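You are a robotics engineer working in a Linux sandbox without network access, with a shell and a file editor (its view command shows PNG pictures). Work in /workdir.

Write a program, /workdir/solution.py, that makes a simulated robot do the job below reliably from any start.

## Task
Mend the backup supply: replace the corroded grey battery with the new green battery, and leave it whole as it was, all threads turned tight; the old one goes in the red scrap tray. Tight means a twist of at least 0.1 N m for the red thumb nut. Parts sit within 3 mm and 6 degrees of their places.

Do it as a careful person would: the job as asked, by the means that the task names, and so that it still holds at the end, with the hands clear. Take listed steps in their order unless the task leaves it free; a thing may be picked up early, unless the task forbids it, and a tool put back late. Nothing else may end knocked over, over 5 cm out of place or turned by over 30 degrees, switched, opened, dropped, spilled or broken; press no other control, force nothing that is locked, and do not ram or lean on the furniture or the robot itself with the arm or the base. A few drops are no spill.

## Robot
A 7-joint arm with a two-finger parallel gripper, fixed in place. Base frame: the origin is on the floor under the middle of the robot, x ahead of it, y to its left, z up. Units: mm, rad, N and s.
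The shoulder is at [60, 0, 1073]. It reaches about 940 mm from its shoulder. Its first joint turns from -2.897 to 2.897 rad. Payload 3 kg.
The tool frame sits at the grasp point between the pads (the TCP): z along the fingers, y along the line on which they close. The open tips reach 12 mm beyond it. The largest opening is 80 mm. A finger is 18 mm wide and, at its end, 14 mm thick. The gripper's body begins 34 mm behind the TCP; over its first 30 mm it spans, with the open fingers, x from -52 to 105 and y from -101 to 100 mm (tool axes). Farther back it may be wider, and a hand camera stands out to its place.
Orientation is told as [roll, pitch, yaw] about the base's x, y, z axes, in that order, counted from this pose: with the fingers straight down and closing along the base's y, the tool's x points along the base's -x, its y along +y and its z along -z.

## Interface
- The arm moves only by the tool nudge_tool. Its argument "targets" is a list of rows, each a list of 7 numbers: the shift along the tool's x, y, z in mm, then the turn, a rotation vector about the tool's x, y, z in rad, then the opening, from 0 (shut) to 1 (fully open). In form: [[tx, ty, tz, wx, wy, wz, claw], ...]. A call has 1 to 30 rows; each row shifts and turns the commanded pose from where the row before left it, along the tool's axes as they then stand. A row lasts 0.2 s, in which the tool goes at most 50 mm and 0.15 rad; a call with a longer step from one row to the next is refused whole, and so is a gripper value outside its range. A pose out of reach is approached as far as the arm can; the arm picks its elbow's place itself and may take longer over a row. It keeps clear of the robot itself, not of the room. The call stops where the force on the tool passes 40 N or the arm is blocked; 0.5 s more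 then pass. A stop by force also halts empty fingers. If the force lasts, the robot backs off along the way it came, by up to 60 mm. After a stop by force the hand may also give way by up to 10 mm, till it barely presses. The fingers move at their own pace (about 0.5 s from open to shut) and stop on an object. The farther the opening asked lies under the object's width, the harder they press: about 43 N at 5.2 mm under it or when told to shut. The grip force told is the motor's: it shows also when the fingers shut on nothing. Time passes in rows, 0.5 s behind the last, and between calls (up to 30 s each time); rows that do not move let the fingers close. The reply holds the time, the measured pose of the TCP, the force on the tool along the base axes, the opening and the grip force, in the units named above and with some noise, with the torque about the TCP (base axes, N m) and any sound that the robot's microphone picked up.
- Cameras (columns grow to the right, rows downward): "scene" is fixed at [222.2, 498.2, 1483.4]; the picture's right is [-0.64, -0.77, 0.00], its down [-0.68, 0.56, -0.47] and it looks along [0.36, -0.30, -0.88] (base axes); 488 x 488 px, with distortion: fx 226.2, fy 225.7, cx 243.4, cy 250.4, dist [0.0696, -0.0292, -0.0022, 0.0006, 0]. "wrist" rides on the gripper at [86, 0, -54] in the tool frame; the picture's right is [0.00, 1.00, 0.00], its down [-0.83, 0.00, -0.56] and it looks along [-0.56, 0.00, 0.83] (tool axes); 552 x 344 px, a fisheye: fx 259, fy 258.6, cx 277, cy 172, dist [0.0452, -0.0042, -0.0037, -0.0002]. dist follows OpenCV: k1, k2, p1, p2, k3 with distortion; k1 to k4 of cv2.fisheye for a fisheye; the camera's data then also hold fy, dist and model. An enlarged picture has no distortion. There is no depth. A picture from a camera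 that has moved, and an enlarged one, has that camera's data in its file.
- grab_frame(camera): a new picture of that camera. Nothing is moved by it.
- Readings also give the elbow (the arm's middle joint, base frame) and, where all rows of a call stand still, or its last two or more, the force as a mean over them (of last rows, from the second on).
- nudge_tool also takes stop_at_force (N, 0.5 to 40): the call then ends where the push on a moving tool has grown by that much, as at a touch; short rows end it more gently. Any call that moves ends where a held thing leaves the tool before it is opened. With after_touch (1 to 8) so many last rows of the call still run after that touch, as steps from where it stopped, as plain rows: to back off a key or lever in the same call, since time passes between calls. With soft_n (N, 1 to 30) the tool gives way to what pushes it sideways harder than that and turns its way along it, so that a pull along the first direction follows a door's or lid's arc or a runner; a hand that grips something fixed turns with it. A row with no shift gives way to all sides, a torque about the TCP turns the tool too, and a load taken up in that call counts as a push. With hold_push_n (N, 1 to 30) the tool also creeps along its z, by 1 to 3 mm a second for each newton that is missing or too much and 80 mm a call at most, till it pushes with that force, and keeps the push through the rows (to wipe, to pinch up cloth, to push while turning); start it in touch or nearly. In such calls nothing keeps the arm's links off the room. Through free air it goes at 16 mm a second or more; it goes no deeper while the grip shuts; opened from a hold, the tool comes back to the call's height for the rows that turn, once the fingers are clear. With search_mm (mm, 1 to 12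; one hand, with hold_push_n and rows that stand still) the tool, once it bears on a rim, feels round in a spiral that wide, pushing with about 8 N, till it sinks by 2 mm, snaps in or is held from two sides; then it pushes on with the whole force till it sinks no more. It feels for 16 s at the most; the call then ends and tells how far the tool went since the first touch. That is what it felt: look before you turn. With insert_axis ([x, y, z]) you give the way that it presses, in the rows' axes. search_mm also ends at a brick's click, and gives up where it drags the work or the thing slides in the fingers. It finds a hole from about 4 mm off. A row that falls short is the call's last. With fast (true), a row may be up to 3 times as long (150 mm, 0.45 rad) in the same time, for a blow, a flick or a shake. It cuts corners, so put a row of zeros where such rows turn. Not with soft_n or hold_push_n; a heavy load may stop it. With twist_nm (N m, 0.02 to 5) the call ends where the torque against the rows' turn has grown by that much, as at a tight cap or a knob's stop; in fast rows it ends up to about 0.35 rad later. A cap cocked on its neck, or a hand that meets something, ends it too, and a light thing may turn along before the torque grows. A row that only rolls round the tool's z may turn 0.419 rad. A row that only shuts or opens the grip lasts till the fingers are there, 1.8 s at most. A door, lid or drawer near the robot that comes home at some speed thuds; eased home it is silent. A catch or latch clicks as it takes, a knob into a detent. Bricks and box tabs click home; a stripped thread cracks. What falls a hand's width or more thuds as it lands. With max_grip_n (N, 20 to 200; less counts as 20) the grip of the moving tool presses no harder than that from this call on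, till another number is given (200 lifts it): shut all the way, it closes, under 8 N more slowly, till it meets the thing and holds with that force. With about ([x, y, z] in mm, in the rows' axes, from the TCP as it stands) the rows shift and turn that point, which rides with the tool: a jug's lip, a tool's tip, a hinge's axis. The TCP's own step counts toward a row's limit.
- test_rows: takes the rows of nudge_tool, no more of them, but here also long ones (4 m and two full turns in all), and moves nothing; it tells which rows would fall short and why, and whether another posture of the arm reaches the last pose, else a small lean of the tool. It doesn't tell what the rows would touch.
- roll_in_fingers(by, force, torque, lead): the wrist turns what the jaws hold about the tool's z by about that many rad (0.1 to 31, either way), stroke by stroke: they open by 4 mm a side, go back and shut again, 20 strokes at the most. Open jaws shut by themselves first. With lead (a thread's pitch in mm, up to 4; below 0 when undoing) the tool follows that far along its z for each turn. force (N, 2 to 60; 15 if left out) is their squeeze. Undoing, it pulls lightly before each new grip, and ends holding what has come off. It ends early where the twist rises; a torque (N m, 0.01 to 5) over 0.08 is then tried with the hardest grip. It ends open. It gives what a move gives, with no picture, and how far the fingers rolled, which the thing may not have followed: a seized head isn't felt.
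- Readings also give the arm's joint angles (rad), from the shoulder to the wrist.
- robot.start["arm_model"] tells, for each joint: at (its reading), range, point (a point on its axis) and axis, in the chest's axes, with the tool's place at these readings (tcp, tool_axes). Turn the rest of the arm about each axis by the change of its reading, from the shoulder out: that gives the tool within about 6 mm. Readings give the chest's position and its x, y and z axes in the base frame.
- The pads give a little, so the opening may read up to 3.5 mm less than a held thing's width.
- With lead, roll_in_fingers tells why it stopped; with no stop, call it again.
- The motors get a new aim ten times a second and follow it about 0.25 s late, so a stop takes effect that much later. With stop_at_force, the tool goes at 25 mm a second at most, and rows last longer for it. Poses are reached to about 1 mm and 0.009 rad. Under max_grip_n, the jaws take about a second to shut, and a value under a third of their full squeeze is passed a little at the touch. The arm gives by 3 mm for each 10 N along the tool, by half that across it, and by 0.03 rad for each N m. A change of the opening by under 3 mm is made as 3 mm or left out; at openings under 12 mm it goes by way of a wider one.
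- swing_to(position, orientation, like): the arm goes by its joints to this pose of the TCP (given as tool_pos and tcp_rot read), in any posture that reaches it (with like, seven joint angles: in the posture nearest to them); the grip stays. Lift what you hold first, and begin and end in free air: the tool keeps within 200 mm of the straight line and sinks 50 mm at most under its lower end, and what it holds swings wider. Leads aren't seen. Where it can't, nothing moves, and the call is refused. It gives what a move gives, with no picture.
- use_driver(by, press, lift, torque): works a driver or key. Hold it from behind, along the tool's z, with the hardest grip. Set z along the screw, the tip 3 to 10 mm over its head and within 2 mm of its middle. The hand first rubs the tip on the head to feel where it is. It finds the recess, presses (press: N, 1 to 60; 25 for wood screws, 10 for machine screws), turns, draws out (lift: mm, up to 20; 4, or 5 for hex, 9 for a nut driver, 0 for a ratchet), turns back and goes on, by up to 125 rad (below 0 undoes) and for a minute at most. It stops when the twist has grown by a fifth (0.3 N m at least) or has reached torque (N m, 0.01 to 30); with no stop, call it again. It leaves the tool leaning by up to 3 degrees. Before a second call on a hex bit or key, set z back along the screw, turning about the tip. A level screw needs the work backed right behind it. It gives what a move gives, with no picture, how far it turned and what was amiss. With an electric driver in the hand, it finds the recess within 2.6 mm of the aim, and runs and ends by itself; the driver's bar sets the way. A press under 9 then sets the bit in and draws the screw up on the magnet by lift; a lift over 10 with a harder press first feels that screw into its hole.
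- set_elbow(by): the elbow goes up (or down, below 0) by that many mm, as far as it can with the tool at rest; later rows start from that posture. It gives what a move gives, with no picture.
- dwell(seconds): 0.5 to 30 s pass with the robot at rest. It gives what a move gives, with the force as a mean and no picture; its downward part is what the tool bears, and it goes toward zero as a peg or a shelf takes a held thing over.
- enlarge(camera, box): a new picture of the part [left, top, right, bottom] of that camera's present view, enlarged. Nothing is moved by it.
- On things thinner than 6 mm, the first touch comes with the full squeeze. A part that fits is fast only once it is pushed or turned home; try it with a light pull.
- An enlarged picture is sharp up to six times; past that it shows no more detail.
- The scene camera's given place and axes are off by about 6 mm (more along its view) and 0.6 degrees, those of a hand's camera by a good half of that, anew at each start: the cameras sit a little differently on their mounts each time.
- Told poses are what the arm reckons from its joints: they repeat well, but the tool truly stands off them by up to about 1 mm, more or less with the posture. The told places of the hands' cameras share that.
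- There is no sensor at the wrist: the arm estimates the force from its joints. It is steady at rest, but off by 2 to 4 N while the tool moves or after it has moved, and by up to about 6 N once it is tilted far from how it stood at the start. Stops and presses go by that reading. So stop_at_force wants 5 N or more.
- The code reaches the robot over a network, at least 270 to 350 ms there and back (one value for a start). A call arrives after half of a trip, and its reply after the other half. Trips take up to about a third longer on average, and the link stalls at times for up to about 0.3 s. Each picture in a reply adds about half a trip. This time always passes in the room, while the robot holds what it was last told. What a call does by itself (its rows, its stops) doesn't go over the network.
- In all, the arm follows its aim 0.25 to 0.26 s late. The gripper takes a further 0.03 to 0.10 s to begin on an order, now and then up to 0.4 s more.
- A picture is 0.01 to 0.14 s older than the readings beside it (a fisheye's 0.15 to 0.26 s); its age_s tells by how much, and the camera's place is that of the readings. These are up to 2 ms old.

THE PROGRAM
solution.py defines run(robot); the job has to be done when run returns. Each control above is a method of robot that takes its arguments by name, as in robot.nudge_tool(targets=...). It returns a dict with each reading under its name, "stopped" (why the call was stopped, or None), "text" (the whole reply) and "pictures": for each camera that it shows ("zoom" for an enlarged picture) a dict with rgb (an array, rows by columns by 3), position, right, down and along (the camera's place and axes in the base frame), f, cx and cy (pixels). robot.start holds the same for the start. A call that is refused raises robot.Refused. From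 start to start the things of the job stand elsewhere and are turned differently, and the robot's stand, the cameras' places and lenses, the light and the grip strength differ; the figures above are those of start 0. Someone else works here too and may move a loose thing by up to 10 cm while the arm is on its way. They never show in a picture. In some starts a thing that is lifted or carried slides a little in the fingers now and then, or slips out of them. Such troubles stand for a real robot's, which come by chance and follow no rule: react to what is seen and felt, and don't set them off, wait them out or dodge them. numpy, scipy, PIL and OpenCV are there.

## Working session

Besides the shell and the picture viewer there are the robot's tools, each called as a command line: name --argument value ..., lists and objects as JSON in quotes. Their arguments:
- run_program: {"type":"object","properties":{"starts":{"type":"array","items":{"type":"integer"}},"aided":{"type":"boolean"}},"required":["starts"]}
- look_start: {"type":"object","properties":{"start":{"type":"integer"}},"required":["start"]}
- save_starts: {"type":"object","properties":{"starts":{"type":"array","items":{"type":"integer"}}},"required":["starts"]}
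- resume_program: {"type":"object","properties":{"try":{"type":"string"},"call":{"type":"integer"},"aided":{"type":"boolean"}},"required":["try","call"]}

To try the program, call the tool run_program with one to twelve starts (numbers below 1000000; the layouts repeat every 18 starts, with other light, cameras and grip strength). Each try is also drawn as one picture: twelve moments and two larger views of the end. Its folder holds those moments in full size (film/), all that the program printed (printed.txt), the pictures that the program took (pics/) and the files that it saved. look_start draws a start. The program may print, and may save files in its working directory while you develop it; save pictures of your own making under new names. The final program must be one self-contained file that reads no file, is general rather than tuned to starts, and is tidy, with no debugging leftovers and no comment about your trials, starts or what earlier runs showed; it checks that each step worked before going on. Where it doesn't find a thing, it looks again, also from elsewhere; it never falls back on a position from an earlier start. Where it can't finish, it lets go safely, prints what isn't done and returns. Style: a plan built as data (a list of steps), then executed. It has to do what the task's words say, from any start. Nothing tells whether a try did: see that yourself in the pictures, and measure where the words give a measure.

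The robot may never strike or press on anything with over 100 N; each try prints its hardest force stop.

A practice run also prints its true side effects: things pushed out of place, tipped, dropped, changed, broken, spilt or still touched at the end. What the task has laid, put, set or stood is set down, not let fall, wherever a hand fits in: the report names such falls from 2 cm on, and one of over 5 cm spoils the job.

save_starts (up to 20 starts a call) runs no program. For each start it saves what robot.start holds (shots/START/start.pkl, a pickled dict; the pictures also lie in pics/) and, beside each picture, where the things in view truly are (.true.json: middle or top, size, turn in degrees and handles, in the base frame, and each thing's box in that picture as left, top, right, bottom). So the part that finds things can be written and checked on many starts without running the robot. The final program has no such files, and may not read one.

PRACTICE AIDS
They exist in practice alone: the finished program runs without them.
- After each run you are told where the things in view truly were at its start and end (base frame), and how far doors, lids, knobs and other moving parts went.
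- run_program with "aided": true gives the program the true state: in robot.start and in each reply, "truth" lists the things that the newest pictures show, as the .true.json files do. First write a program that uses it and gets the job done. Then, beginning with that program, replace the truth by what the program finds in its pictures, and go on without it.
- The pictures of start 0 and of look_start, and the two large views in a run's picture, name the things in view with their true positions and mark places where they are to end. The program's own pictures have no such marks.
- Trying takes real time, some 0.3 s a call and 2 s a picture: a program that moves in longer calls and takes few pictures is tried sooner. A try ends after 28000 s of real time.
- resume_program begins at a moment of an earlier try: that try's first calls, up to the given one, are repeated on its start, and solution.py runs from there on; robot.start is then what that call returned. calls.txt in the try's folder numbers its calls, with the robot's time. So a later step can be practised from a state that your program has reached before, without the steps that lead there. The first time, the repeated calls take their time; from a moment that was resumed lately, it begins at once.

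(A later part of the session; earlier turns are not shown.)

```bash
cd /workdir && cat dev/p2_vision.py
```

```text
# ---------------------------------------------------------------- pictures

PAINT = np.array([[130, 160, 135], [52, 52, 54], [125, 127, 130], [205, 205, 195], [150, 38, 36],
                  [38, 120, 58], [180, 140, 25], [48, 85, 150], [110, 110, 110]], float)
TINT_SPREAD = np.array([0.065, 0.13, 0.075, 0.08, 0.3, 0.24, 0.3, 0.25])
BRIGHTNESS = np.array([[70, 190], [0, 70], [62, 175], [165, 300], [25, 125], [28, 120], [50, 160], [45, 160]])
BLOOM = 0.23  # pixels by which a bright face spreads over a dark one


def tint_of(rgb):
    """Red and blue against green, whatever the brightness."""
    logs = np.log(rgb + 10)
    return logs[..., ::2] - logs[..., 1:2]


def level_of(rgb):
    return np.log(rgb.mean(-1, keepdims=True) + 10)


class View:
    """A picture with its camera. `mount` corrects the told camera pose, in the camera's axes."""

    def __init__(self, picture, mount=None):
        self.told = np.eye(4)
        axes = np.array([picture["right"], picture["down"], picture["along"]], float).T
        self.told[:3, :3] = Rotation.from_matrix(axes).as_matrix()
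        self.told[:3, 3] = picture["position"]
        self.remount(np.eye(4) if mount is None else mount)
        self.focal = np.array([picture["f"], picture.get("fy", picture["f"])], float)
        self.centre = np.array([picture["cx"], picture["cy"]], float)
        self.fisheye = picture.get("model") == "fisheye"
        self.dist = np.array(picture.get("dist", np.zeros(5)), float)
        self.raw = np.asarray(picture["rgb"], np.float32)
        self.height, self.width = self.raw.shape[:2]
        self.rgb = cv2.GaussianBlur(self.raw, (0, 0), 0.6)
        self.hand = []
        self.balance()

    def remount(self, mount):
        self.pose = self.told @ mount
        self.eye = self.pose[:3, 3]

    def distort(self, xy):
        r2 = np.minimum((xy ** 2).sum(-1, keepdims=True), 100.0 if self.fisheye else 3.0)
        if self.fisheye:
            radius = np.linalg.norm(xy, axis=-1, keepdims=True) + 1e-9
            theta = np.arctan(radius)
            return xy / radius * theta * np.polyval(np.r_[self.dist[3::-1], 1], theta ** 2)
        k1, k2, p1, p2, k3 = self.dist
        x, y = xy[..., :1], xy[..., 1:]
        skew = np.concatenate([2 * p1 * x * y + p2 * (r2 + 2 * x * x), p1 * (r2 + 2 * y * y) + 2 * p2 * x * y], -1)
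        return xy * (1 + r2 * (k1 + r2 * (k2 + r2 * k3))) + skew

    def project(self, points):
        local = (points - self.eye) @ self.pose[:3, :3]
        xy = np.clip(local[..., :2] / np.maximum(local[..., 2:], 1e-3), -8, 8)
        return np.where(local[..., 2:] > 1, self.distort(xy) * self.focal + self.centre, -1000.0)

    def rays(self, pixels):
        goal = (np.asarray(pixels, float) - self.centre) / self.focal
        if self.fisheye:
            radius = np.linalg.norm(goal, axis=-1, keepdims=True) + 1e-9
            theta = radius
            for _ in range(6):
                theta = radius / np.polyval(np.r_[self.dist[3::-1], 1], np.minimum(theta, 1.5) ** 2)
            local = np.concatenate([goal / radius * np.sin(theta), np.cos(theta)], -1)
        else:
            xy = goal
            for _ in range(12):
                xy = xy + 0.8 * (goal - self.distort(xy))
            local = np.concatenate([xy, np.ones_like(xy[..., :1])], -1)
        return unit(local) @ self.pose[:3, :3].T

    def inside(self, pixels, margin=2):
        ok = ((pixels >= margin) & (pixels <= np.array([self.width, self.height]) - 1 - margin)).all(-1)
        if self.fisheye:
            ok &= np.linalg.norm(pixels - self.centre, axis=-1) < 0.5 * self.width - margin
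        return ok

    def sample(self, pixels):
        flat = pixels.reshape(len(pixels), -1, 2).astype(np.float32)
        colours = cv2.remap(self.rgb, flat, None, cv2.INTER_LINEAR, borderMode=cv2.BORDER_REPLICATE)
        return colours.reshape(*pixels.shape[:-1], 3)

    def balance(self):
        """Take out exposure and colour cast, by the pale green of the bench."""
        pixels = np.mgrid[:self.width:4, :self.height:4].reshape(2, -1).T
        rays, rgb = self.rays(pixels), self.rgb[pixels[:, 1], pixels[:, 0]]
        spots = self.eye + rays * (BENCH - self.eye[2]) / np.minimum(rays[:, 2:], -1e-3)
        rgb = rgb[(np.linalg.norm(spots[:, :2], axis=1) < 1100) & (rgb[:, 1] > 70)]
        tint = tint_of(rgb)
        rgb = rgb[(tint.sum(1) < -0.2) & (tint.max(1) < -0.02) & (tint.min(1) > -0.45)]
        if len(rgb) > 150:
            self.rgb *= (PAINT[TABLE] / np.median(rgb, axis=0)).astype(np.float32)

    def colours(self, points):
        """How likely each colour is where these points are seen, and whether they are in sight."""
        pixels = self.project(points)
        rgb = self.sample(pixels)
        off = np.linalg.norm(tint_of(rgb)[..., None, :] - tint_of(PAINT[:UNKNOWN]), axis=-1) / TINT_SPREAD
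        level = level_of(rgb)
        dim = (level - np.clip(level, *np.log(BRIGHTNESS.T + 10))) / 0.12
        likely = np.exp(-0.5 * (off ** 2 + dim ** 2))
        sight = self.inside(pixels)
        sight[sight] = cast(self.eye, unit(points[sight] - self.eye), self.hand)[3] < 0
        return (likely / (likely.sum(-1, keepdims=True) + 0.03)).astype(np.float32), sight


def cast(origin, rays, bodies):
    """Trace rays through (solids, pose) bodies to the bench: depth, colour, upward normal, body."""
    depth = np.where(rays[:, 2] < -1e-3, (BENCH - origin[..., 2]) / np.minimum(rays[:, 2], -1e-3), 1e5)
    colour = np.where(depth < 1e5, TABLE, UNKNOWN)
    upward, owner = np.ones(len(rays)), np.full(len(rays), -1)
    for index, (solids, pose) in enumerate(bodies):
        start, along = carry(inverse(pose), origin), rays @ pose[:3, :3]
        for solid in solids:
            centre, radius = ball_of((solid,))
            close = np.flatnonzero((along @ (centre - start)) ** 2 > np.sum((centre - start) ** 2) - radius ** 2)
            t, normal = solid.hit(start, along[close])
            nearer = t < depth[close]
            hits = close[nearer]
            depth[hits], colour[hits], owner[hits] = t[nearer], solid.colour, index
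            upward[hits] = normal[nearer] @ pose[2, :3]
    return depth, colour, upward, owner


# ---------------------------------------------------------------- measuring by edges

class Outline:
    """The edges of a body that a view should show, and where the picture has them."""

    def __init__(self, view, solids, pose, others):
        self.view = view
        edges = np.vstack([solid.edges for solid in solids if solid.traced])
        toward = carry(inverse(pose), view.eye) - edges[:, :3]
        front_a, front_b = (toward * edges[:, 6:9]).sum(1) > 0, (toward * edges[:, 9:]).sum(1) > 0
        sharp = (edges[:, 6:9] * edges[:, 9:]).sum(1) < 0.5
        traced = (front_a != front_b) | (front_a & front_b & sharp)
        edges = edges[traced]
        points = carry(pose, edges[:, :3])
        pixels = view.project(points)
        _, spaced = np.unique(np.floor(pixels / 2.5), axis=0, return_index=True)
        keep = spaced[view.inside(pixels[spaced], 4)]
        edges, points, pixels = edges[keep], points[keep], pixels[keep]
        tangent = unit(view.project(points + 0.2 * edges[:, 3:6] @ pose[:3, :3].T) - pixels)
        normal = tangent[:, ::-1] * [1, -1]
        rays = np.vstack([unit(points - view.eye), view.rays(pixels - 2 * normal), view.rays(pixels + 2 * normal)])
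        depth, colour, upward, owner = (a.reshape(3, -1) for a in cast(view.eye, rays, [(solids, pose)] + others))
        distance = np.linalg.norm(points - view.eye, axis=1)
        shade = PAINT[colour] * (0.62 + 0.38 * np.clip(upward, 0, 1))[..., None]
        tint, level = tint_of(PAINT[colour[2]]) - tint_of(PAINT[colour[1]]), level_of(shade[2]) - level_of(shade[1])
        crease = (front_a & front_b)[traced][keep] & (colour[1] != DARK)
        same_light = (owner[1:] == 0).all(0) & (np.abs(upward[1] - upward[2]) < 0.05)
        level = np.where((crease | same_light)[:, None], level, level - np.clip(level, -0.45, 0.45))
        step = np.c_[2 * tint, level]
        hidden = (depth[0] < distance - 0.6) | ((owner[1:] > 0) & (depth[1:] < distance - 3)).any(0)
        keep = ~hidden & (np.linalg.norm(step, axis=1) > 0.2) & (colour[1:] != UNKNOWN).all(0)
        self.points, self.normal, self.step = edges[keep, :3], normal[keep], step[keep]
        self.scale = view.focal[0] / distance[keep]

    def search(self, pose, reach):
        """Look along each edge's normal, `reach` mm either way, for the expected change of colour."""
        self.pixels = self.view.project(carry(pose, self.points))
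        self.found = np.zeros(len(self.points), bool)
        if not len(self.points):
            return
        span = np.clip(reach * self.scale, 2.0, 20.0)[:, None]
        offsets = np.arange(-span.max() - 2, span.max() + 2.01, 0.5)
        line = self.pixels[:, None] + offsets[:, None] * self.normal[:, None]
        side = self.normal[:, None, ::-1] * [1, -1]
        profile = sum(self.view.sample(line + k * side) for k in (-1, 0, 1)) / 3
        offsets, size = offsets[3:-3], np.linalg.norm(profile[:, 4:-2] - profile[:, 2:-4], axis=2)
        look = np.concatenate([2 * tint_of(profile), level_of(profile)], -1)
        share = ((look[:, 6:] - look[:, :-6]) * self.step[:, None]).sum(2) / (self.step ** 2).sum(1, keepdims=True)
        peak = (size > np.roll(size, 1, 1)) & (size >= np.roll(size, -1, 1)) & (np.abs(offsets) < span)
        merit = peak * (share > 0.15) * (size > 2.5) * np.minimum(share, 0.6) * np.exp(-(offsets / span) ** 2)
        rows, best = np.arange(len(size)), np.clip(merit.argmax(1), 1, size.shape[1] - 2)
        a, b, c = (size[rows, best + k] for k in (-1, 0, 1))
        offset = offsets[best] + 0.25 * np.clip((a - c) / np.minimum(a - 2 * b + c, -1e-6), -1, 1)
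        offset += BLOOM * np.clip(self.step[:, 2], -1, 1)
        self.pixels = self.pixels + offset[:, None] * self.normal
        self.found = merit.max(1) > 0
        self.weight = self.found * np.clip(b / 15, 0.2, 1)

    def misses(self, pose):
        return ((self.view.project(carry(pose, self.points)) - self.pixels) * self.normal).sum(1)

    def support(self, pose):
        """The share of the expected edges that lie where the pose puts them."""
        return float(np.mean(self.found & (np.abs(self.misses(pose)) < 1.0))) if len(self.points) else 0.0


def solve(misses, weight, start, sigma, width):
    """Robust least squares, with a normal prior of the given sigma about zero."""
    x = start.copy()
    for _ in range(3):
        r = misses(x)
        slope = np.array([(misses(x + 1e-3 * d) - r) / 1e-3 for d in np.diag(sigma)]).T
        w = 0.5 * weight / (1 + (r / width) ** 2) ** 2
        normal = slope.T @ (slope * w[:, None]) + np.eye(len(x))
        x -= sigma * np.linalg.solve(normal, slope.T @ (w * r) + x / sigma)
    return x


def fit(view, solids, pose, others, sigma, reach=4.0, axes=None):
    """Refine a pose on a picture; `sigma` is its freedom along and about `axes`, upright by default."""
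    x, sigma = np.zeros(6), np.array(sigma, float)
    axes = frame(middle_of(solids, pose)) if axes is None else axes

    def moved(x):
        return axes @ frame(x[:3], x[3:]) @ inverse(axes) @ pose

    for share in (1.0, 1.0, 0.5, 0.25, 0.0):
        outline = Outline(view, solids, moved(x), others)
        outline.search(moved(x), share * reach)
        if outline.found.sum() < 12:
            return pose, 0.0
        width = max(0.8, 0.7 * share * reach * np.median(outline.scale))
        x = solve(lambda x: outline.misses(moved(x)), outline.weight, x, sigma, width)
    return moved(x), outline.support(moved(x))


def reconcile(outlines, rough):
    """The camera mount and the pose on the bench that make several views of one body agree."""
    x, sigma = np.zeros(9), np.array([4, 4, 10, 0.006, 0.006, 0.006, 20, 20, 0.1])

    def place(x):
        for outline in outlines:
            outline.view.remount(frame(x[:3], x[3:6]))
        return standing(*(x[6:] + [*rough[:2, 3], heading(rough)]))

    def misses(x):
        pose = place(x)
        return np.concatenate([outline.misses(pose) for outline in outlines])

    for width in (30, 8, 2, 0.8, 0.8):
        x = solve(misses, np.concatenate([outline.weight for outline in outlines]), x, sigma, width)
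    return frame(x[:3], x[3:6]), place(x)


# ---------------------------------------------------------------- finding by colour

def lattice(centre, cell, count):
    """A level square of points, `count` cells to each side of the centre."""
    steps = np.arange(-count, count + 1) * cell
    return np.stack(np.meshgrid(centre[0] + steps, centre[1] + steps, centre[2], indexing="ij"), -1)[:, :, 0]


def stencil(view, solids, pose, cell, others=()):
    """A level lattice through a body, and the weight of each colour that should be seen at its points."""
    centre, radius = ball_of(solids)
    points = lattice(carry(pose, centre), cell, int(1.15 * radius / cell) + 4)
    rays = unit(points - view.eye).reshape(-1, 3)
    _, colour, _, owner = (a.reshape(points.shape[:2]) for a in cast(view.eye, rays, [(solids, pose), *others]))
    around = ndimage.binary_dilation(owner == 0, iterations=3) & (owner < 0)
    masks = np.stack([around] + [(owner == 0) & (colour == k) for k in range(1, UNKNOWN)], -1)
    weights = masks / np.sqrt(masks.sum((0, 1)) + 5)
    return points, (weights / max(weights.sum(), 1e-6)).astype(np.float32)


def likeness(view, solids, pose, others):
    """How well the colours fit a body at this pose, and the share of it that is in sight."""
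    points, weights = stencil(view, solids, pose, ball_of(solids)[1] / 22, others)
    colours, sight = view.colours(points)
    seen = weights[sight].sum()
    return float((weights * colours)[sight].sum() / max(seen, 1e-6)), float(seen)


def unexplained(view, points, known):
    """The colours at a lattice's points; those that the known bodies account for count as bench."""
    colours, sight = view.colours(points)
    expected = cast(view.eye, unit(points - view.eye).reshape(-1, 3), known)[1].reshape(*sight.shape, 1)
    explained = ndimage.maximum_filter(expected == np.arange(UNKNOWN), (3, 3, 1))
    explained[..., TABLE] = True
    background = (colours * explained).sum(-1)
    colours[explained] = 0
    colours[..., TABLE] = background
    return colours, sight


def seeds(view, solids, rest, around, radius, known):
    """Places where a blob of the body's colours and size lies by itself."""
    centre, size = ball_of(solids)
    cell = max(size / 7, radius / 110)
    points = lattice((*around[:2], carry(rest, centre)[2]), cell, int((radius + size) / cell))
    colours, sight = unexplained(view, points, known)
    colours *= sight[..., None]
    own = colours[..., sorted({solid.colour for solid in solids} - {UNKNOWN})]
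    own = np.prod([ndimage.gaussian_filter(layer, 0.4 * size / cell) + 0.02 for layer in own.transpose(2, 0, 1)], 0)
    bench = ndimage.gaussian_filter(colours[..., TABLE], 1.1 * size / cell)
    merit = own * bench ** 2 * (np.linalg.norm(points[..., :2] - around[:2], axis=-1) < radius)
    peaks = (merit == ndimage.maximum_filter(merit, int(size / cell) + 1)) & (merit > 0.02 * merit.max())
    return points[peaks][np.argsort(-merit[peaks])[:5]]


def candidates(view, solids, rest, around, radius, known=()):
    """Scores and rough poses of a body that lies as `rest` does but is turned and shifted, best first."""
    centre, size = ball_of(solids)
    cell, found = size / 16, []
    for seed in seeds(view, solids, rest, around, radius, known):
        colours, sight = unexplained(view, lattice(seed, cell, int(1.15 * size / cell) + 16), known)
        colours[~sight] = 0.4
        poses, scores = [], []
        for yaw in np.arange(36) * np.pi / 18:
            pose = turn(z=yaw) @ rest
            pose[:2, 3] += seed[:2] - carry(pose, centre)[:2]
            weights = stencil(view, solids, pose, cell)[1]
            score = sum(cv2.matchTemplate(colours[..., k], weights[..., k], cv2.TM_CCORR)
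                        for k in np.flatnonzero(weights.any((0, 1))))
            best = np.array(np.unravel_index(score.argmax(), score.shape))
            poses.append(shift(*(best - len(score) // 2) * cell) @ pose)
            scores.append(score.max())
        peaks = np.flatnonzero(scores == ndimage.maximum_filter1d(scores, 7, mode="wrap"))
        found += [(scores[k], poses[k]) for k in peaks]
    return sorted(found, key=lambda entry: -entry[0])
```

```bash
cd /workdir && cat dev/p3_arm.py dev/p4_grasps.py
```

```text
# ---------------------------------------------------------------- the arm

def lean_and_yaw(tool):
    """Split a tool pose into its lean from straight down (a rotation vector) and its yaw."""
    lean = unit(np.cross([0, 0, -1], tool[:3, 2])) * np.arccos(np.clip(-tool[2, 2], -1, 1))
    return lean, heading(turn(*-lean) @ tool @ DOWN)


def angle_about(axis, start, end):
    return np.arctan2(axis @ np.cross(start, end), start @ end)


class Arm:
    UPPER, FORE, BEND, WRIST_BACK, WRIST_IN = 326.6, 392.8, 0.212, 207.0, 88.0

    def __init__(self, robot):
        self.robot, self.reading, self.heard = robot, robot.start, ""
        model = robot.start["arm_model"]
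        self.shoulder = np.add(robot.start["chest position"], model["point"][1])
        self.roll_middle, self.roll_half = np.mean(model["range"][6]), np.ptp(model["range"][6]) / 2
        self.full_stretch = self.UPPER + self.FORE
        self.opening = min(self.width, 80)

    def call(self, control, **arguments):
        try:
            reply = getattr(self.robot, control)(**arguments)
        except self.robot.Refused as refusal:
            raise Trouble(f"{control} was refused: {refusal}") from refusal
        if "tool_pos" in reply:
            self.reading = reply
        self.heard += str(reply.get("heard", ""))
        return reply

    @property
    def pose(self):
        return frame(self.reading["tool_pos"], Rotation.from_euler("xyz", self.reading["tcp_rot"]).as_rotvec()) @ DOWN

    @property
    def width(self):
        return self.reading["width"]

    @property
    def roll(self):
        return self.reading["joint angles"][6] - self.roll_middle

    def bearing(self, point):
        return np.arctan2(point[1] - self.shoulder[1], point[0] - self.shoulder[0])

    def posture(self, tool):
        """The stretch from shoulder to wrist, and the wrist's twist, flex and roll, with the elbow straight up."""
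        axis = tool[:3, 2]
        flange = tool[:3, 3] - self.WRIST_BACK * axis - self.shoulder
        hinge = unit(np.cross(UP, flange))
        for _ in range(5):
            wrist = flange - self.WRIST_IN * np.cross(axis, hinge)
            stretch, across = np.linalg.norm(wrist), unit(np.cross(UP, wrist))
            cosine = (stretch ** 2 + self.FORE ** 2 - self.UPPER ** 2) / (2 * stretch * self.FORE)
            dip = np.arccos(np.clip(cosine, -1, 1)) + self.BEND
            forearm = (np.cos(dip) * wrist + np.sin(dip) * np.cross(across, wrist)) / stretch
            normal = np.cross(forearm, axis)
            hinge = unit(normal * np.sign(normal @ across) + 0.02 * across)
        return (stretch, angle_about(forearm, across, hinge), angle_about(hinge, forearm, axis),
                wrap(angle_about(axis, hinge, tool[:3, 1]) - self.roll_middle))

    def strain(self, tool):
        """How near a pose is to the arm's limits: 0 well inside them, inf beyond."""
        stretch, twist, flex, roll = self.posture(tool)
        spare, spare_roll = min(self.full_stretch - stretch, stretch - 230), self.roll_half - abs(roll)
        if spare < 3 or spare_roll < 0.2 or flex < -0.4:
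            return np.inf
        return max(30 - spare, 0) / 8 + 6 * max(0.6 - spare_roll, 0) + 2 * max(0.5 - flex, 0) + twist ** 2

    def path(self, goal, pace, eased=True):
        """Poses along a straight line, at most `pace` apart, turning the way that the last joint allows."""
        start = self.pose
        (lean, yaw), (end_lean, end_yaw) = lean_and_yaw(start), lean_and_yaw(goal)
        swing = wrap(end_yaw - yaw)
        if abs(swing) > 0.3:
            rough = wrap(self.bearing(goal[:3, 3]) - self.bearing(start[:3, 3])) + self.roll - self.posture(goal)[3]
            swing = rough + wrap(swing - rough)
        way = goal[:3, 3] - start[:3, 3]
        count = max(np.linalg.norm(way) / pace, (abs(swing) + np.linalg.norm(end_lean - lean)) / 0.14, 0.5)
        count = int(np.ceil(count * (1.5 if eased else 1)))
        legs = int(np.ceil(count / 30))
        leg, part = np.divmod(np.linspace(0, legs, legs * int(np.ceil(count / legs)) + 1), 1)
        return [frame(start[:3, 3] + share * way, lean + share * (end_lean - lean)) @ turn(z=yaw + share * swing) @ DOWN
                for share in (leg + (part ** 2 * (3 - 2 * part) if eased else part))[1:] / legs]

    def follow(self, poses, **options):
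        """Go through these poses at the present opening; tells whether the arm was stopped."""
        steps = [inverse(a) @ b for a, b in zip([self.pose] + poses, poses)]
        rows = np.array([[*step[:3, 3], *rotvec_of(step), self.opening / 80] for step in steps])
        for chunk in np.array_split(rows, int(np.ceil(len(rows) / 30))):
            reply = self.call("nudge_tool", targets=chunk.tolist(), **options)
            if "left the tool" in (reply["stopped"] or ""):
                raise Trouble("the part has slipped out of the fingers")
            if reply["stopped"]:
                return True
            if any("out of reach" in key for key in reply):
                self.full_stretch -= 4
                raise Trouble("the pose is out of reach")
        return False

    def go(self, poses):
        if self.follow(poses):
            raise Trouble(f"the move was stopped: {self.reading['stopped']}")

    def move(self, goal, pace):
        self.go(self.path(goal, pace))

    def trim(self, goal, point=(0, 0, 0)):
        """Take out what is left of the way to a pose, as it shows at this point of the tool."""
        for _ in range(3):
            error = carry(goal, point) - carry(self.pose, point)
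            if apart(self.pose, goal)[1] > 0.018:
                self.move(goal, pace=10.0)
            elif np.linalg.norm(error * [1, 1, 0.5]) > 0.55:
                self.move(shift(*0.6 * error) @ self.pose, pace=10.0)

    def feel(self, goal, force=8.0, pace=5.0):
        """Go slowly toward a pose; tells whether something was touched on the way."""
        return self.follow(self.path(goal, pace, eased=False), stop_at_force=force)

    def press(self, force, rows):
        """Stand still and push along the fingers, giving way sideways."""
        self.follow([self.pose] * rows, hold_push_n=force, soft_n=3)

    def feel_round(self):
        """Push down and feel round in a spiral till the held part sinks."""
        self.follow([self.pose] * 5, hold_push_n=9, search_mm=4, insert_axis=(-self.pose[2, :3]).tolist())

    def grip(self, opening):
        self.opening = min(opening, 80)
        self.follow([self.pose])

    def twirl(self, by, force, **options):
        """Turn what is between the fingers along its thread; tells why that stopped and how far it went."""
        reply = self.call("roll_in_fingers", by=by, lead=float(np.copysign(PITCH, by)), force=force, **options)
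        self.opening = 0 if reply["finger_force"] > 5 else min(reply["width"], 80)
        return reply["stopped"] or "", abs(reply["fingers rolled"])

    def mind_elbow(self):
        """Bring the elbow back up where it has sagged to one side."""
        if abs(self.reading["joint angles"][2]) > 0.3:
            with contextlib.suppress(Trouble):
                self.call("set_elbow", by=150)


# ---------------------------------------------------------------- ways to hold the parts

Grasp = collections.namedtuple("Grasp", "tool width cost")  # the tool's pose is in the part's frame
SLACK = 18  # how much wider than a part the fingers open


def from_above(width, height, yaw, cost=0.0, lean=0.0, along=0.0):
    """A grasp of an upright part; a lean raises the camera's side of the hand."""
    return Grasp(shift(along, 0, height) @ turn(z=yaw) @ DOWN @ turn(y=lean), width, cost)


WELL_GRASPS = [from_above(43, 46, np.pi, 3 * abs(lean - 0.3), lean) for lean in (0.2, 0.3, 0.4)]
USUAL_GRASPS = {
    "nut": [from_above(18, 15, k * np.pi / 6) for k in range(12)],
    "cover": [from_above(16, 62, np.pi, along=-3), from_above(16, 62, 0, cost=3, along=-3)],
    "link": [from_above(18, 39, np.pi / 2), from_above(18, 39, -np.pi / 2)],
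    "old battery": WELL_GRASPS + [from_above(43, 46, np.pi, cost=1.2, lean=0.5, along=-10)],
    "new battery": WELL_GRASPS,
}
# How far a part may sit off a usual grasp, sideways and in angle.
PLAY = {"nut": (2.5, 0.08), "cover": (10, 0.2), "link": (8, 0.12), "old battery": (15, 0.3), "new battery": (12, 0.2)}

# For a part that lies badly: where it can be pinched, across which axis, how wide, and how far the TCP stays short.
BATTERY_PINCHES = [((0, 0, 26), Y, 43, 17), ((0, 0, 26), UP, 52, 12)]
PINCHES = {
    "nut": [((0, 0, 7.5), X, 18, 7.5), ((0, 0, 7.5), Y, 18, 7.5), ((0, 0, 7.5), UP, 15, 9)],
    "cover": [((-8, 0, 56), Y, 16, 7)],
    "link": [((0, 0, 34), X, 18, 5), ((0, -34, 20), X, 17, 3), ((0, 34, 20), X, 17, 3),
             ((0, -12, 34), UP, 14, 8), ((0, 12, 34), UP, 14, 8)],
    "old battery": BATTERY_PINCHES,
    "new battery": BATTERY_PINCHES,
}
TIPPED = {"nut": (0, 0.2, -0.2, 0.35, -0.35, 0.5, -0.5)}  # set down so far off level, a part still falls flat


def open_hand(width):
    return hand_shape(round(width + SLACK))


def bench_cost(name, grasp, up):
    """The cost of a grasp while this direction of the part points up: lean, and the hand's nearness to the bench."""
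    lean = np.arccos(np.clip(-grasp.tool[:3, 2] @ up, -1, 1))
    room = (carry(grasp.tool, corners_of(open_hand(grasp.width))) @ up).min() - (corners_of(SHAPES[name]) @ up).min()
    return 2 * lean ** 2 + max(2.5 - room, 0) if lean < 1.4 and room > -1 else np.inf


def rests(name, grasp):
    """The ways to set a part on the bench in this grasp: cost, face up, and direction that points up."""
    for tip in TIPPED.get(name, (0,)):
        for face, up in zip(FACES, carry(turn(*tip * grasp.tool[:3, 1]), FACES)):
            cost = 8 * tip ** 2 + bench_cost(name, grasp, up)
            if cost < np.inf:
                yield cost, face, up


@functools.lru_cache(maxsize=None)
def pinches(name):
    """Grasps from all round each pinch, as far as the hand stays clear of the part."""
    found = []
    for (centre, axis, width, short), sign, k in itertools.product(PINCHES[name], (1, -1), range(60)):
        across = inverse(upended(sign * np.array(axis))) @ turn(x=np.pi / 2)
        tool = shift(*centre) @ across @ turn(y=k * np.pi / 30) @ shift(z=-short)
        if gap((open_hand(width), tool), (SHAPES[name], np.eye(4))) > 2:
            found.append(Grasp(tool, width, np.linalg.norm(centre[:2]) / 20))
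    return found


@functools.lru_cache(maxsize=None)
def turns_needed(name):
    """By the face that is up: how often a part has to be picked up and set down till it stands upright."""
    joined = [{face for _, face, _ in rests(name, grasp)} for grasp in pinches(name)]
    needed = {UP: 0}
    for count in (1, 2, 3):
        needed = {**{face: count for faces in joined if faces & set(needed) for face in faces}, **needed}
    return needed


def best_rest(name, grasp):
    """The cost and the pose on the bench that leave a part in this grasp nearest to upright."""
    cost, up = cheapest((cost + (0 if face == UP else 20 * turns_needed(name).get(face, 5)), up)
                        for cost, face, up in rests(name, grasp))
    return cost, None if up is None else resting(SHAPES[name], upended(up))


def other_grasps(name, pose, roll=0.0):
    """(cost, grasp) options for a part at any pose, by how directly they bring it upright."""
    rolled = [grasp._replace(tool=grasp.tool @ turn(x=angle)) for grasp in pinches(name) for angle in {roll, -roll}]
    options = [(grasp.cost + bench_cost(name, grasp, pose[2, :3]), grasp) for grasp in rolled]
    return [(cost + best_rest(name, grasp)[0], grasp) for cost, grasp in options if cost < np.inf]
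```

```bash
cd /workdir && cat dev/p5_workplace.py
```

```text
# ---------------------------------------------------------------- what is where

CLEAR = BENCH + 132.0  # over this height nothing is in the way
CELL, CELLS = 10.0, 110
SURE, FAIR = 0.68, 0.5  # qualities of a match
SIDES = (0.0, 1.7, -1.3, 3.1)
PALM = np.array([(x, y, -34) for x in range(-52, 106, 26) for y in range(-100, 101, 25)], float)

# Freedoms of a fit: along x, y, z and about them.
ON_BENCH = (6, 6, 0.3, 0.001, 0.001, 0.06)
PERCHED = (8, 8, 8, 0.15, 0.15, 0.15)
UNCALIBRATED = (10, 10, 10, 0.01, 0.01, 0.05)
IN_SEAT = (0.5, 0.5, 3, 0.02, 0.02, 0.02)
HELD_FAST = (0.3, 0.3, 0.2, 0.001, 0.002, 0.003)
HELD_SLIPPED = (3, 0.4, 3, 0.004, 0.06, 0.006)
HELD_ASKEW = (3, 3, 3, 0.15, 0.1, 0.02)


def cell_of(points):
    return tuple(np.moveaxis(np.clip(np.round(points[..., :2] / CELL).astype(int) + CELLS, 0, 2 * CELLS), -1, 0))


class Workplace:
    """Keeps track of the parts and of the bare bench."""

    def __init__(self, arm):
        self.arm = arm
        self.mount, self.freedom = np.eye(4), UNCALIBRATED
        self.loose = {}
        self.seated = frozenset({"old battery", "link", "cover", "nut"})
        self.held, self.in_hand, self.held_is_seen = None, None, False
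        self.cells = lattice((0, 0, BENCH), CELL, CELLS)
        self.bare, self.seen = np.zeros((2, *self.cells.shape[:2]))

    def seat(self, name):
        return self.loose["supply"] @ SEATS[name]

    def pose(self, name):
        if name == self.held:
            return self.arm.pose @ self.in_hand
        return self.seat(name) if name in self.seated else self.loose[name]

    def shape(self, name):
        return assembly(self.seated) if name == "supply" else SHAPES[name]

    def bodies(self, but=None):
        return [(self.shape(name), pose) for name, pose in self.loose.items() if name != but]

    def level_at(self, point):
        """The height of the bench, or of the supply or the tray, at this point."""
        stands = [(self.shape(name), self.loose[name]) for name in ("supply", "tray") if name in self.loose]
        return CLEAR - cast(np.array([*point[:2], CLEAR]), -np.array([UP], float), stands)[0][0]

    def settled(self, name, pose):
        """The pose squared up and let down on what lies beneath; the round nut is turned like the supply."""
        solids = SHAPES[name]
        pose = squared(solids, pose)
        if name == "nut" and face_up(pose)[2]:
            pose = shift(*pose[:3, 3]) @ turn(z=heading(self.loose["supply"])) @ upended(face_up(pose))
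        return resting(solids, pose, self.level_at(middle_of(solids, pose)) if name in SEATS else BENCH)

    def note_release(self, seated=False):
        if seated:
            self.seated |= {self.held}
        else:
            self.loose[self.held] = self.settled(self.held, self.pose(self.held))
        self.held = None

    # Moving about

    def depth(self, tool):
        """How far the hand, with what it holds, reaches down among the parts at this pose."""
        lowest = carry(tool, corners_of(hand_shape(80)))[:, 2].min()
        if self.held:
            lowest = min(lowest, carry(tool @ self.in_hand, corners_of(SHAPES[self.held]))[:, 2].min())
        return max(CLEAR - lowest, 0)

    def clear_above(self, tool):
        return raised(tool, self.depth(tool))

    def withdraw(self):
        """Back empty fingers off what they are round, and go up."""
        if not self.held and self.depth(self.arm.pose) > 8:
            self.arm.move(self.arm.pose @ shift(z=-45), pace=20.0)
        if self.depth(self.arm.pose) > 8:
            self.arm.move(self.clear_above(self.arm.pose), pace=20.0)

    def travel(self, goal):
        """Go up, then across to the pose over the goal."""
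        self.withdraw()
        self.arm.mind_elbow()
        self.arm.go([self.clear_above(pose) for pose in self.arm.path(self.clear_above(goal), pace=35.0)])
        self.arm.mind_elbow()
        self.check_hold()

    def check_hold(self):
        if self.held and self.arm.width < 8:
            raise Trouble(f"the {self.held} has slipped out of the fingers")

    # Looking

    def photograph(self):
        """A wrist picture; what the fingers hold is measured in it."""
        view = View(self.arm.call("grab_frame", camera="wrist")["pictures"]["wrist"], self.mount)
        self.check_hold()
        view.hand = [(finger_shape(round(self.arm.width)), self.arm.pose)]
        if self.held:
            self.measure_held(view)
            view.hand.append((SHAPES[self.held], self.pose(self.held)))
        self.chart(view)
        return view

    def measure_held(self, view):
        """Fit the held part with more and more freedom, as long as that fits clearly better."""
        tool, solids, others = self.arm.pose, SHAPES[self.held], view.hand + self.bodies()
        best = (0.3, self.pose(self.held))
        for freedom, reach, slid in ((HELD_FAST, 1.0, 0), (HELD_SLIPPED, 3.0, 0), (HELD_SLIPPED, 9.0, 0),
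                                     (HELD_ASKEW, 9.0, 0), (HELD_ASKEW, 9.0, 0.3), (HELD_ASKEW, 9.0, -0.3)):
            if best[0] < 0.85 and (not slid or best[0] < 0.55):
                pose, support = fit(view, solids, tool @ turn(y=slid) @ self.in_hand, others, freedom, reach, tool)
                best = (support, pose) if support > best[0] + 0.1 else best
        self.held_is_seen, self.in_hand = best[0] > 0.3, inverse(tool) @ best[1]

    def match(self, view, name, rough, reach):
        """Fit a part near a rough pose, lying flat or else perched on something: the quality, and the pose."""
        solids, others = self.shape(name), self.bodies(but=name)
        starts = [(self.settled(name, rough), self.freedom, 0.0)]
        if name in SEATS and any(gap((solids, rough), other) < 15 for other in others):
            starts.append((rough, PERCHED, 0.08))
        best = (0.0, rough)
        for pose, freedom, doubt in starts:
            pose, support = fit(view, solids, pose, others + view.hand, freedom, reach)
            if 0.2 < support < 0.85:
                pose, support = fit(view, solids, pose, others + view.hand, freedom, 3.0)
            like, seen = likeness(view, solids, pose, others + view.hand)
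            quality = support * min(like / 0.5, 1) - doubt
            sunk = BENCH - carry(pose, corners_of(solids))[:, 2].min() if doubt else 0
            if quality > best[0] and seen > 0.15 and sunk < 5:
                best = (quality, pose)
        return best

    def guesses(self, view, name, around, radius):
        """Batches of rough poses of a part, the likeliest first, each with its doubt and its reach."""
        solids, known, last = self.shape(name), self.bodies(but=name), self.loose.get(name)

        def search(rests, count):
            return [pose for rest in rests for _, pose in candidates(view, solids, rest, around, radius, known)[:count]]

        if last is not None:
            yield 0.0, 4.0, [last]
        yield 0.02, 12.0, search([shift(z=BENCH) if last is None else self.settled(name, last)], 4)
        if name in SEATS and last is not None:
            yield 0.02, 12.0, [last, self.seat(name)]
            levels = {BENCH} | {round(self.level_at(spot)) for spot in lattice(around, 30, 1).reshape(-1, 3)}
            for ups in (FACES, RIDGES):
                yield 0.08, 12.0, search([resting(solids, upended(up), level) for up in ups for level in levels], 2)

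    def spot(self, view, name, around=None, radius=140.0):
        """Find a part in a wrist picture: where it was, or else near a point."""
        last, best = self.loose.get(name), (0.0, None)
        around = middle_of(SHAPES[name], last) if around is None else around

        def rated(rough, reach, doubt):
            quality, pose = self.match(view, name, rough, reach)
            return quality - doubt - (0 if last is None else 0.015 * apart(pose, last)[1]), pose

        for doubt, reach, poses in self.guesses(view, name, around, radius):
            found = foremost(rated(rough, reach, doubt) for rough in poses)
            if 0.25 < found[0] < 0.8:
                restarts = [found[1] @ shift(*5 * np.array(face)) for face in FACES]
                found = foremost([found] + [rated(rough, 4.0, doubt + 0.02) for rough in restarts])
            best = foremost([best, found])
            if best[0] > SURE:
                break
        if best[0] > FAIR:
            self.loose[name] = best[1]
        return best[0] > FAIR

    def sightings(self, picture, name):
        """Points at which a scene picture shows the like of a part, best first."""
        points = []
        for score, pose in candidates(View(picture), self.shape(name), shift(z=BENCH), self.arm.shoulder, 950.0):
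            if score > 0.42 and all(np.linalg.norm(pose[:3, 3] - other) > 100 for other in points):
                points.append(pose[:3, 3])
        return points

    def places_to_look(self, name):
        """Points and sides to look from: where the part was, where the scene camera sees its like, all round."""
        scene = self.arm.robot.start["pictures"]["scene"]
        if name in self.loose:
            yield from itertools.product([middle_of(SHAPES[name], self.loose[name])], SIDES)
        else:
            yield from itertools.product(self.sightings(scene, name)[:1], SIDES[:2])
        ahead = self.arm.bearing(np.add(scene["position"], np.multiply(scene["along"], 900)))
        sweep = [carry(standing(*self.arm.shoulder[:2], ahead + by), (600, 0, 0)) for by in (0, 0.5, -0.5, 1.0, -1.0)]
        for side in SIDES[:2]:
            scene = self.arm.call("grab_frame", camera="scene")["pictures"]["scene"]
            yield from itertools.product(self.sightings(scene, name)[:2] + sweep, [side])

    def vantage(self, point, side=0.0):
        """A pose that shows this point of the bench from this side, beside what the fingers hold."""
        bearing = self.arm.bearing(point) - (0.3 if self.held else 0)
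        distance = np.clip(np.linalg.norm((point - self.arm.shoulder)[:2]), 400, 740)
        over = standing(*self.arm.shoulder[:2], bearing, BENCH + 220) @ shift(distance)
        return over @ turn(z=side) @ shift(-50) @ DOWN

    def find(self, name):
        for point, side in self.places_to_look(name):
            if self.arm.strain(self.vantage(point, side)) < np.inf:
                self.travel(self.vantage(point, side))
                if self.spot(self.photograph(), name, point, 260.0):
                    return
        raise Trouble(f"the {name} is not found")

    def stays(self, name):
        """Measure a part anew; tells whether it is about where it was."""
        name = "supply" if name in self.seated else name
        before = self.loose[name]
        if not self.spot(self.photograph(), name):
            self.find(name)
            return False
        distance, angle = apart(before, self.loose[name])
        return distance < 5 and angle < (0.3 if name == "nut" else 0.08)

    def sits(self, name):
        """Whether a picture shows the part all the way down in its seat."""
        self.withdraw()
        view = self.photograph()
        if not self.spot(view, "supply"):
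            self.find("supply")
            view = self.photograph()
        others = [(assembly(self.seated - {name}), self.loose["supply"])] + self.bodies(but="supply") + view.hand
        pose, support = fit(view, SHAPES[name], self.seat(name), others, IN_SEAT, 4.0)
        distance, angle = apart(self.seat(name), pose)
        return support > 0.4 and distance < 2.2 and angle < 0.07

    def calibrate(self):
        """Find how the wrist camera sits, from pictures of the supply taken from all round."""
        outlines = []
        for side, height in ((-1.3, 205), (0.2, 175), (1.7, 205), (3.1, 175)):
            x, y = self.loose["supply"][:2, 3]
            self.travel(standing(x, y, self.arm.bearing((x, y)) + side, BENCH + height) @ shift(10) @ DOWN)
            view = self.photograph()
            if not self.spot(view, "supply"):
                raise Trouble("the supply is not where it was seen")
            outlines.append(Outline(view, self.shape("supply"), self.loose["supply"], view.hand))
            outlines[-1].search(self.loose["supply"], 0)
            mount, pose = reconcile(outlines, self.loose["supply"])
            if min(outline.support(pose) for outline in outlines) < 0.45:
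                raise Trouble("the pictures of the supply do not agree")
            self.mount, self.loose["supply"] = mount, pose
        self.freedom = ON_BENCH
        self.bare[:], self.seen[:] = 0, 0
        for outline in outlines:
            self.chart(outline.view)

    # Room on the bench

    def chart(self, view):
        """Note where this picture shows bare bench; near and recent pictures count most."""
        distance = np.linalg.norm(self.cells - view.eye, axis=-1)
        near = (distance < 650) & view.inside(view.project(self.cells))
        if near.any():
            points, unhidden = self.cells[near], near.copy()
            colours, sight = view.colours(points)
            unhidden[near] = sight & (cast(view.eye, unit(points - view.eye), self.bodies())[3] < 0)
            sight = ndimage.binary_erosion(unhidden, np.ones((3, 3)))[near]
            weight, kept = sight * (300 / distance[near]) ** 3, np.where(sight, 0.7, 1)
            self.bare[near] = kept * self.bare[near] + weight * colours[:, TABLE]
            self.seen[near] = kept * self.seen[near] + weight

    def maps(self, but=None):
        """Maps of the bench: how high things may stand on it, and how far it is to the next thing or edge."""
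        known, own = np.zeros((2, *self.bare.shape), np.float32)
        for name, pose in self.loose.items():
            for corners in sorted((carry(pose, s.corners) for s in self.shape(name)), key=lambda c: c[:, 2].max()):
                outline = cv2.convexHull(np.stack(cell_of(corners)[::-1], -1).astype(np.int32))
                cv2.fillConvexPoly(own if name == but else known, outline, corners[:, 2].max() - BENCH)
        free = ((self.bare > 0.6 * self.seen) | (own > 0)) & (known == 0)
        beyond_edge = np.any([free[cell_of(share * self.cells)] for share in np.linspace(0.3, 1, 30)], axis=0)
        strange = ndimage.distance_transform_edt(~free & (known == 0) & beyond_edge)
        roof = BENCH + np.maximum(known, np.minimum(1.9 * CELL * strange, 280))
        return roof, CELL * ndimage.distance_transform_edt(free)

    def judge(self, but=None):
        """A function that tells how awkward a grasp of a part at a pose is for the arm and the hand."""
        roof, bodies = self.maps(but)[0], self.bodies(but)

        def awkwardness(pose, grasp):
            tool, hand = pose @ grasp.tool, open_hand(grasp.width)
            strain = max(self.arm.strain(tool), self.arm.strain(raised(tool, CLEAR - BENCH)))
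            if strain == np.inf:
                return strain
            room = min([carry(tool, corners_of(hand))[:, 2].min() - BENCH] + [gap((hand, tool), b) for b in bodies])
            palm = carry(tool, PALM)
            headroom = (palm[:, 2] - roof[cell_of(palm)]).min()
            return np.inf if room < -1 else strain + max(1.5 - room, 0) + max(10 - headroom, 0) / 6

        return awkwardness

    def parking(self, rest, grasp, next_grasps):
        """A roomy place nearby to set the held part down as `rest` lies, where one of the next grasps can be made."""
        solids, room, awkwardness = SHAPES[self.held], self.maps()[1], self.judge()
        rest = shift(*-middle_of(solids, rest)[:2]) @ rest
        corners = carry(rest, corners_of(solids))
        footprint = np.array(list(itertools.product(*np.linspace(corners.min(0), corners.max(0), 5).T[:2], [0])))
        reach = np.linalg.norm(self.cells[..., :2] - self.arm.shoulder[:2], axis=-1)
        spots = self.cells[::2, ::2][((room > 30) & (reach > 350) & (reach < 760))[::2, ::2]]
        way, options = np.linalg.norm(spots - self.pose(self.held)[:3, 3], axis=1), []
        for yaw in np.arange(12) * np.pi / 6:
            margin = room[cell_of(spots[:, None] + carry(turn(z=yaw), footprint))].min(1)
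            cost = np.where(margin > 20, (100 - np.minimum(margin, 100)) ** 2 / 900 + way / 120, np.inf)
            options += [(cost[k], standing(*spots[k, :2], yaw, 0) @ rest) for k in np.argsort(cost)[:60]]

        def handling(pose):
            cost = awkwardness(pose, grasp) + 0.4 * abs(self.arm.posture(pose @ grasp.tool)[3] - self.arm.roll)
            return cost if cost == np.inf else cost + cheapest(next_grasps, lambda later: awkwardness(pose, later))[0]

        pose = cheapest(options, handling)[1]
        if pose is None:
            raise Trouble(f"there is no room to put the {self.held} down")
        return pose
```

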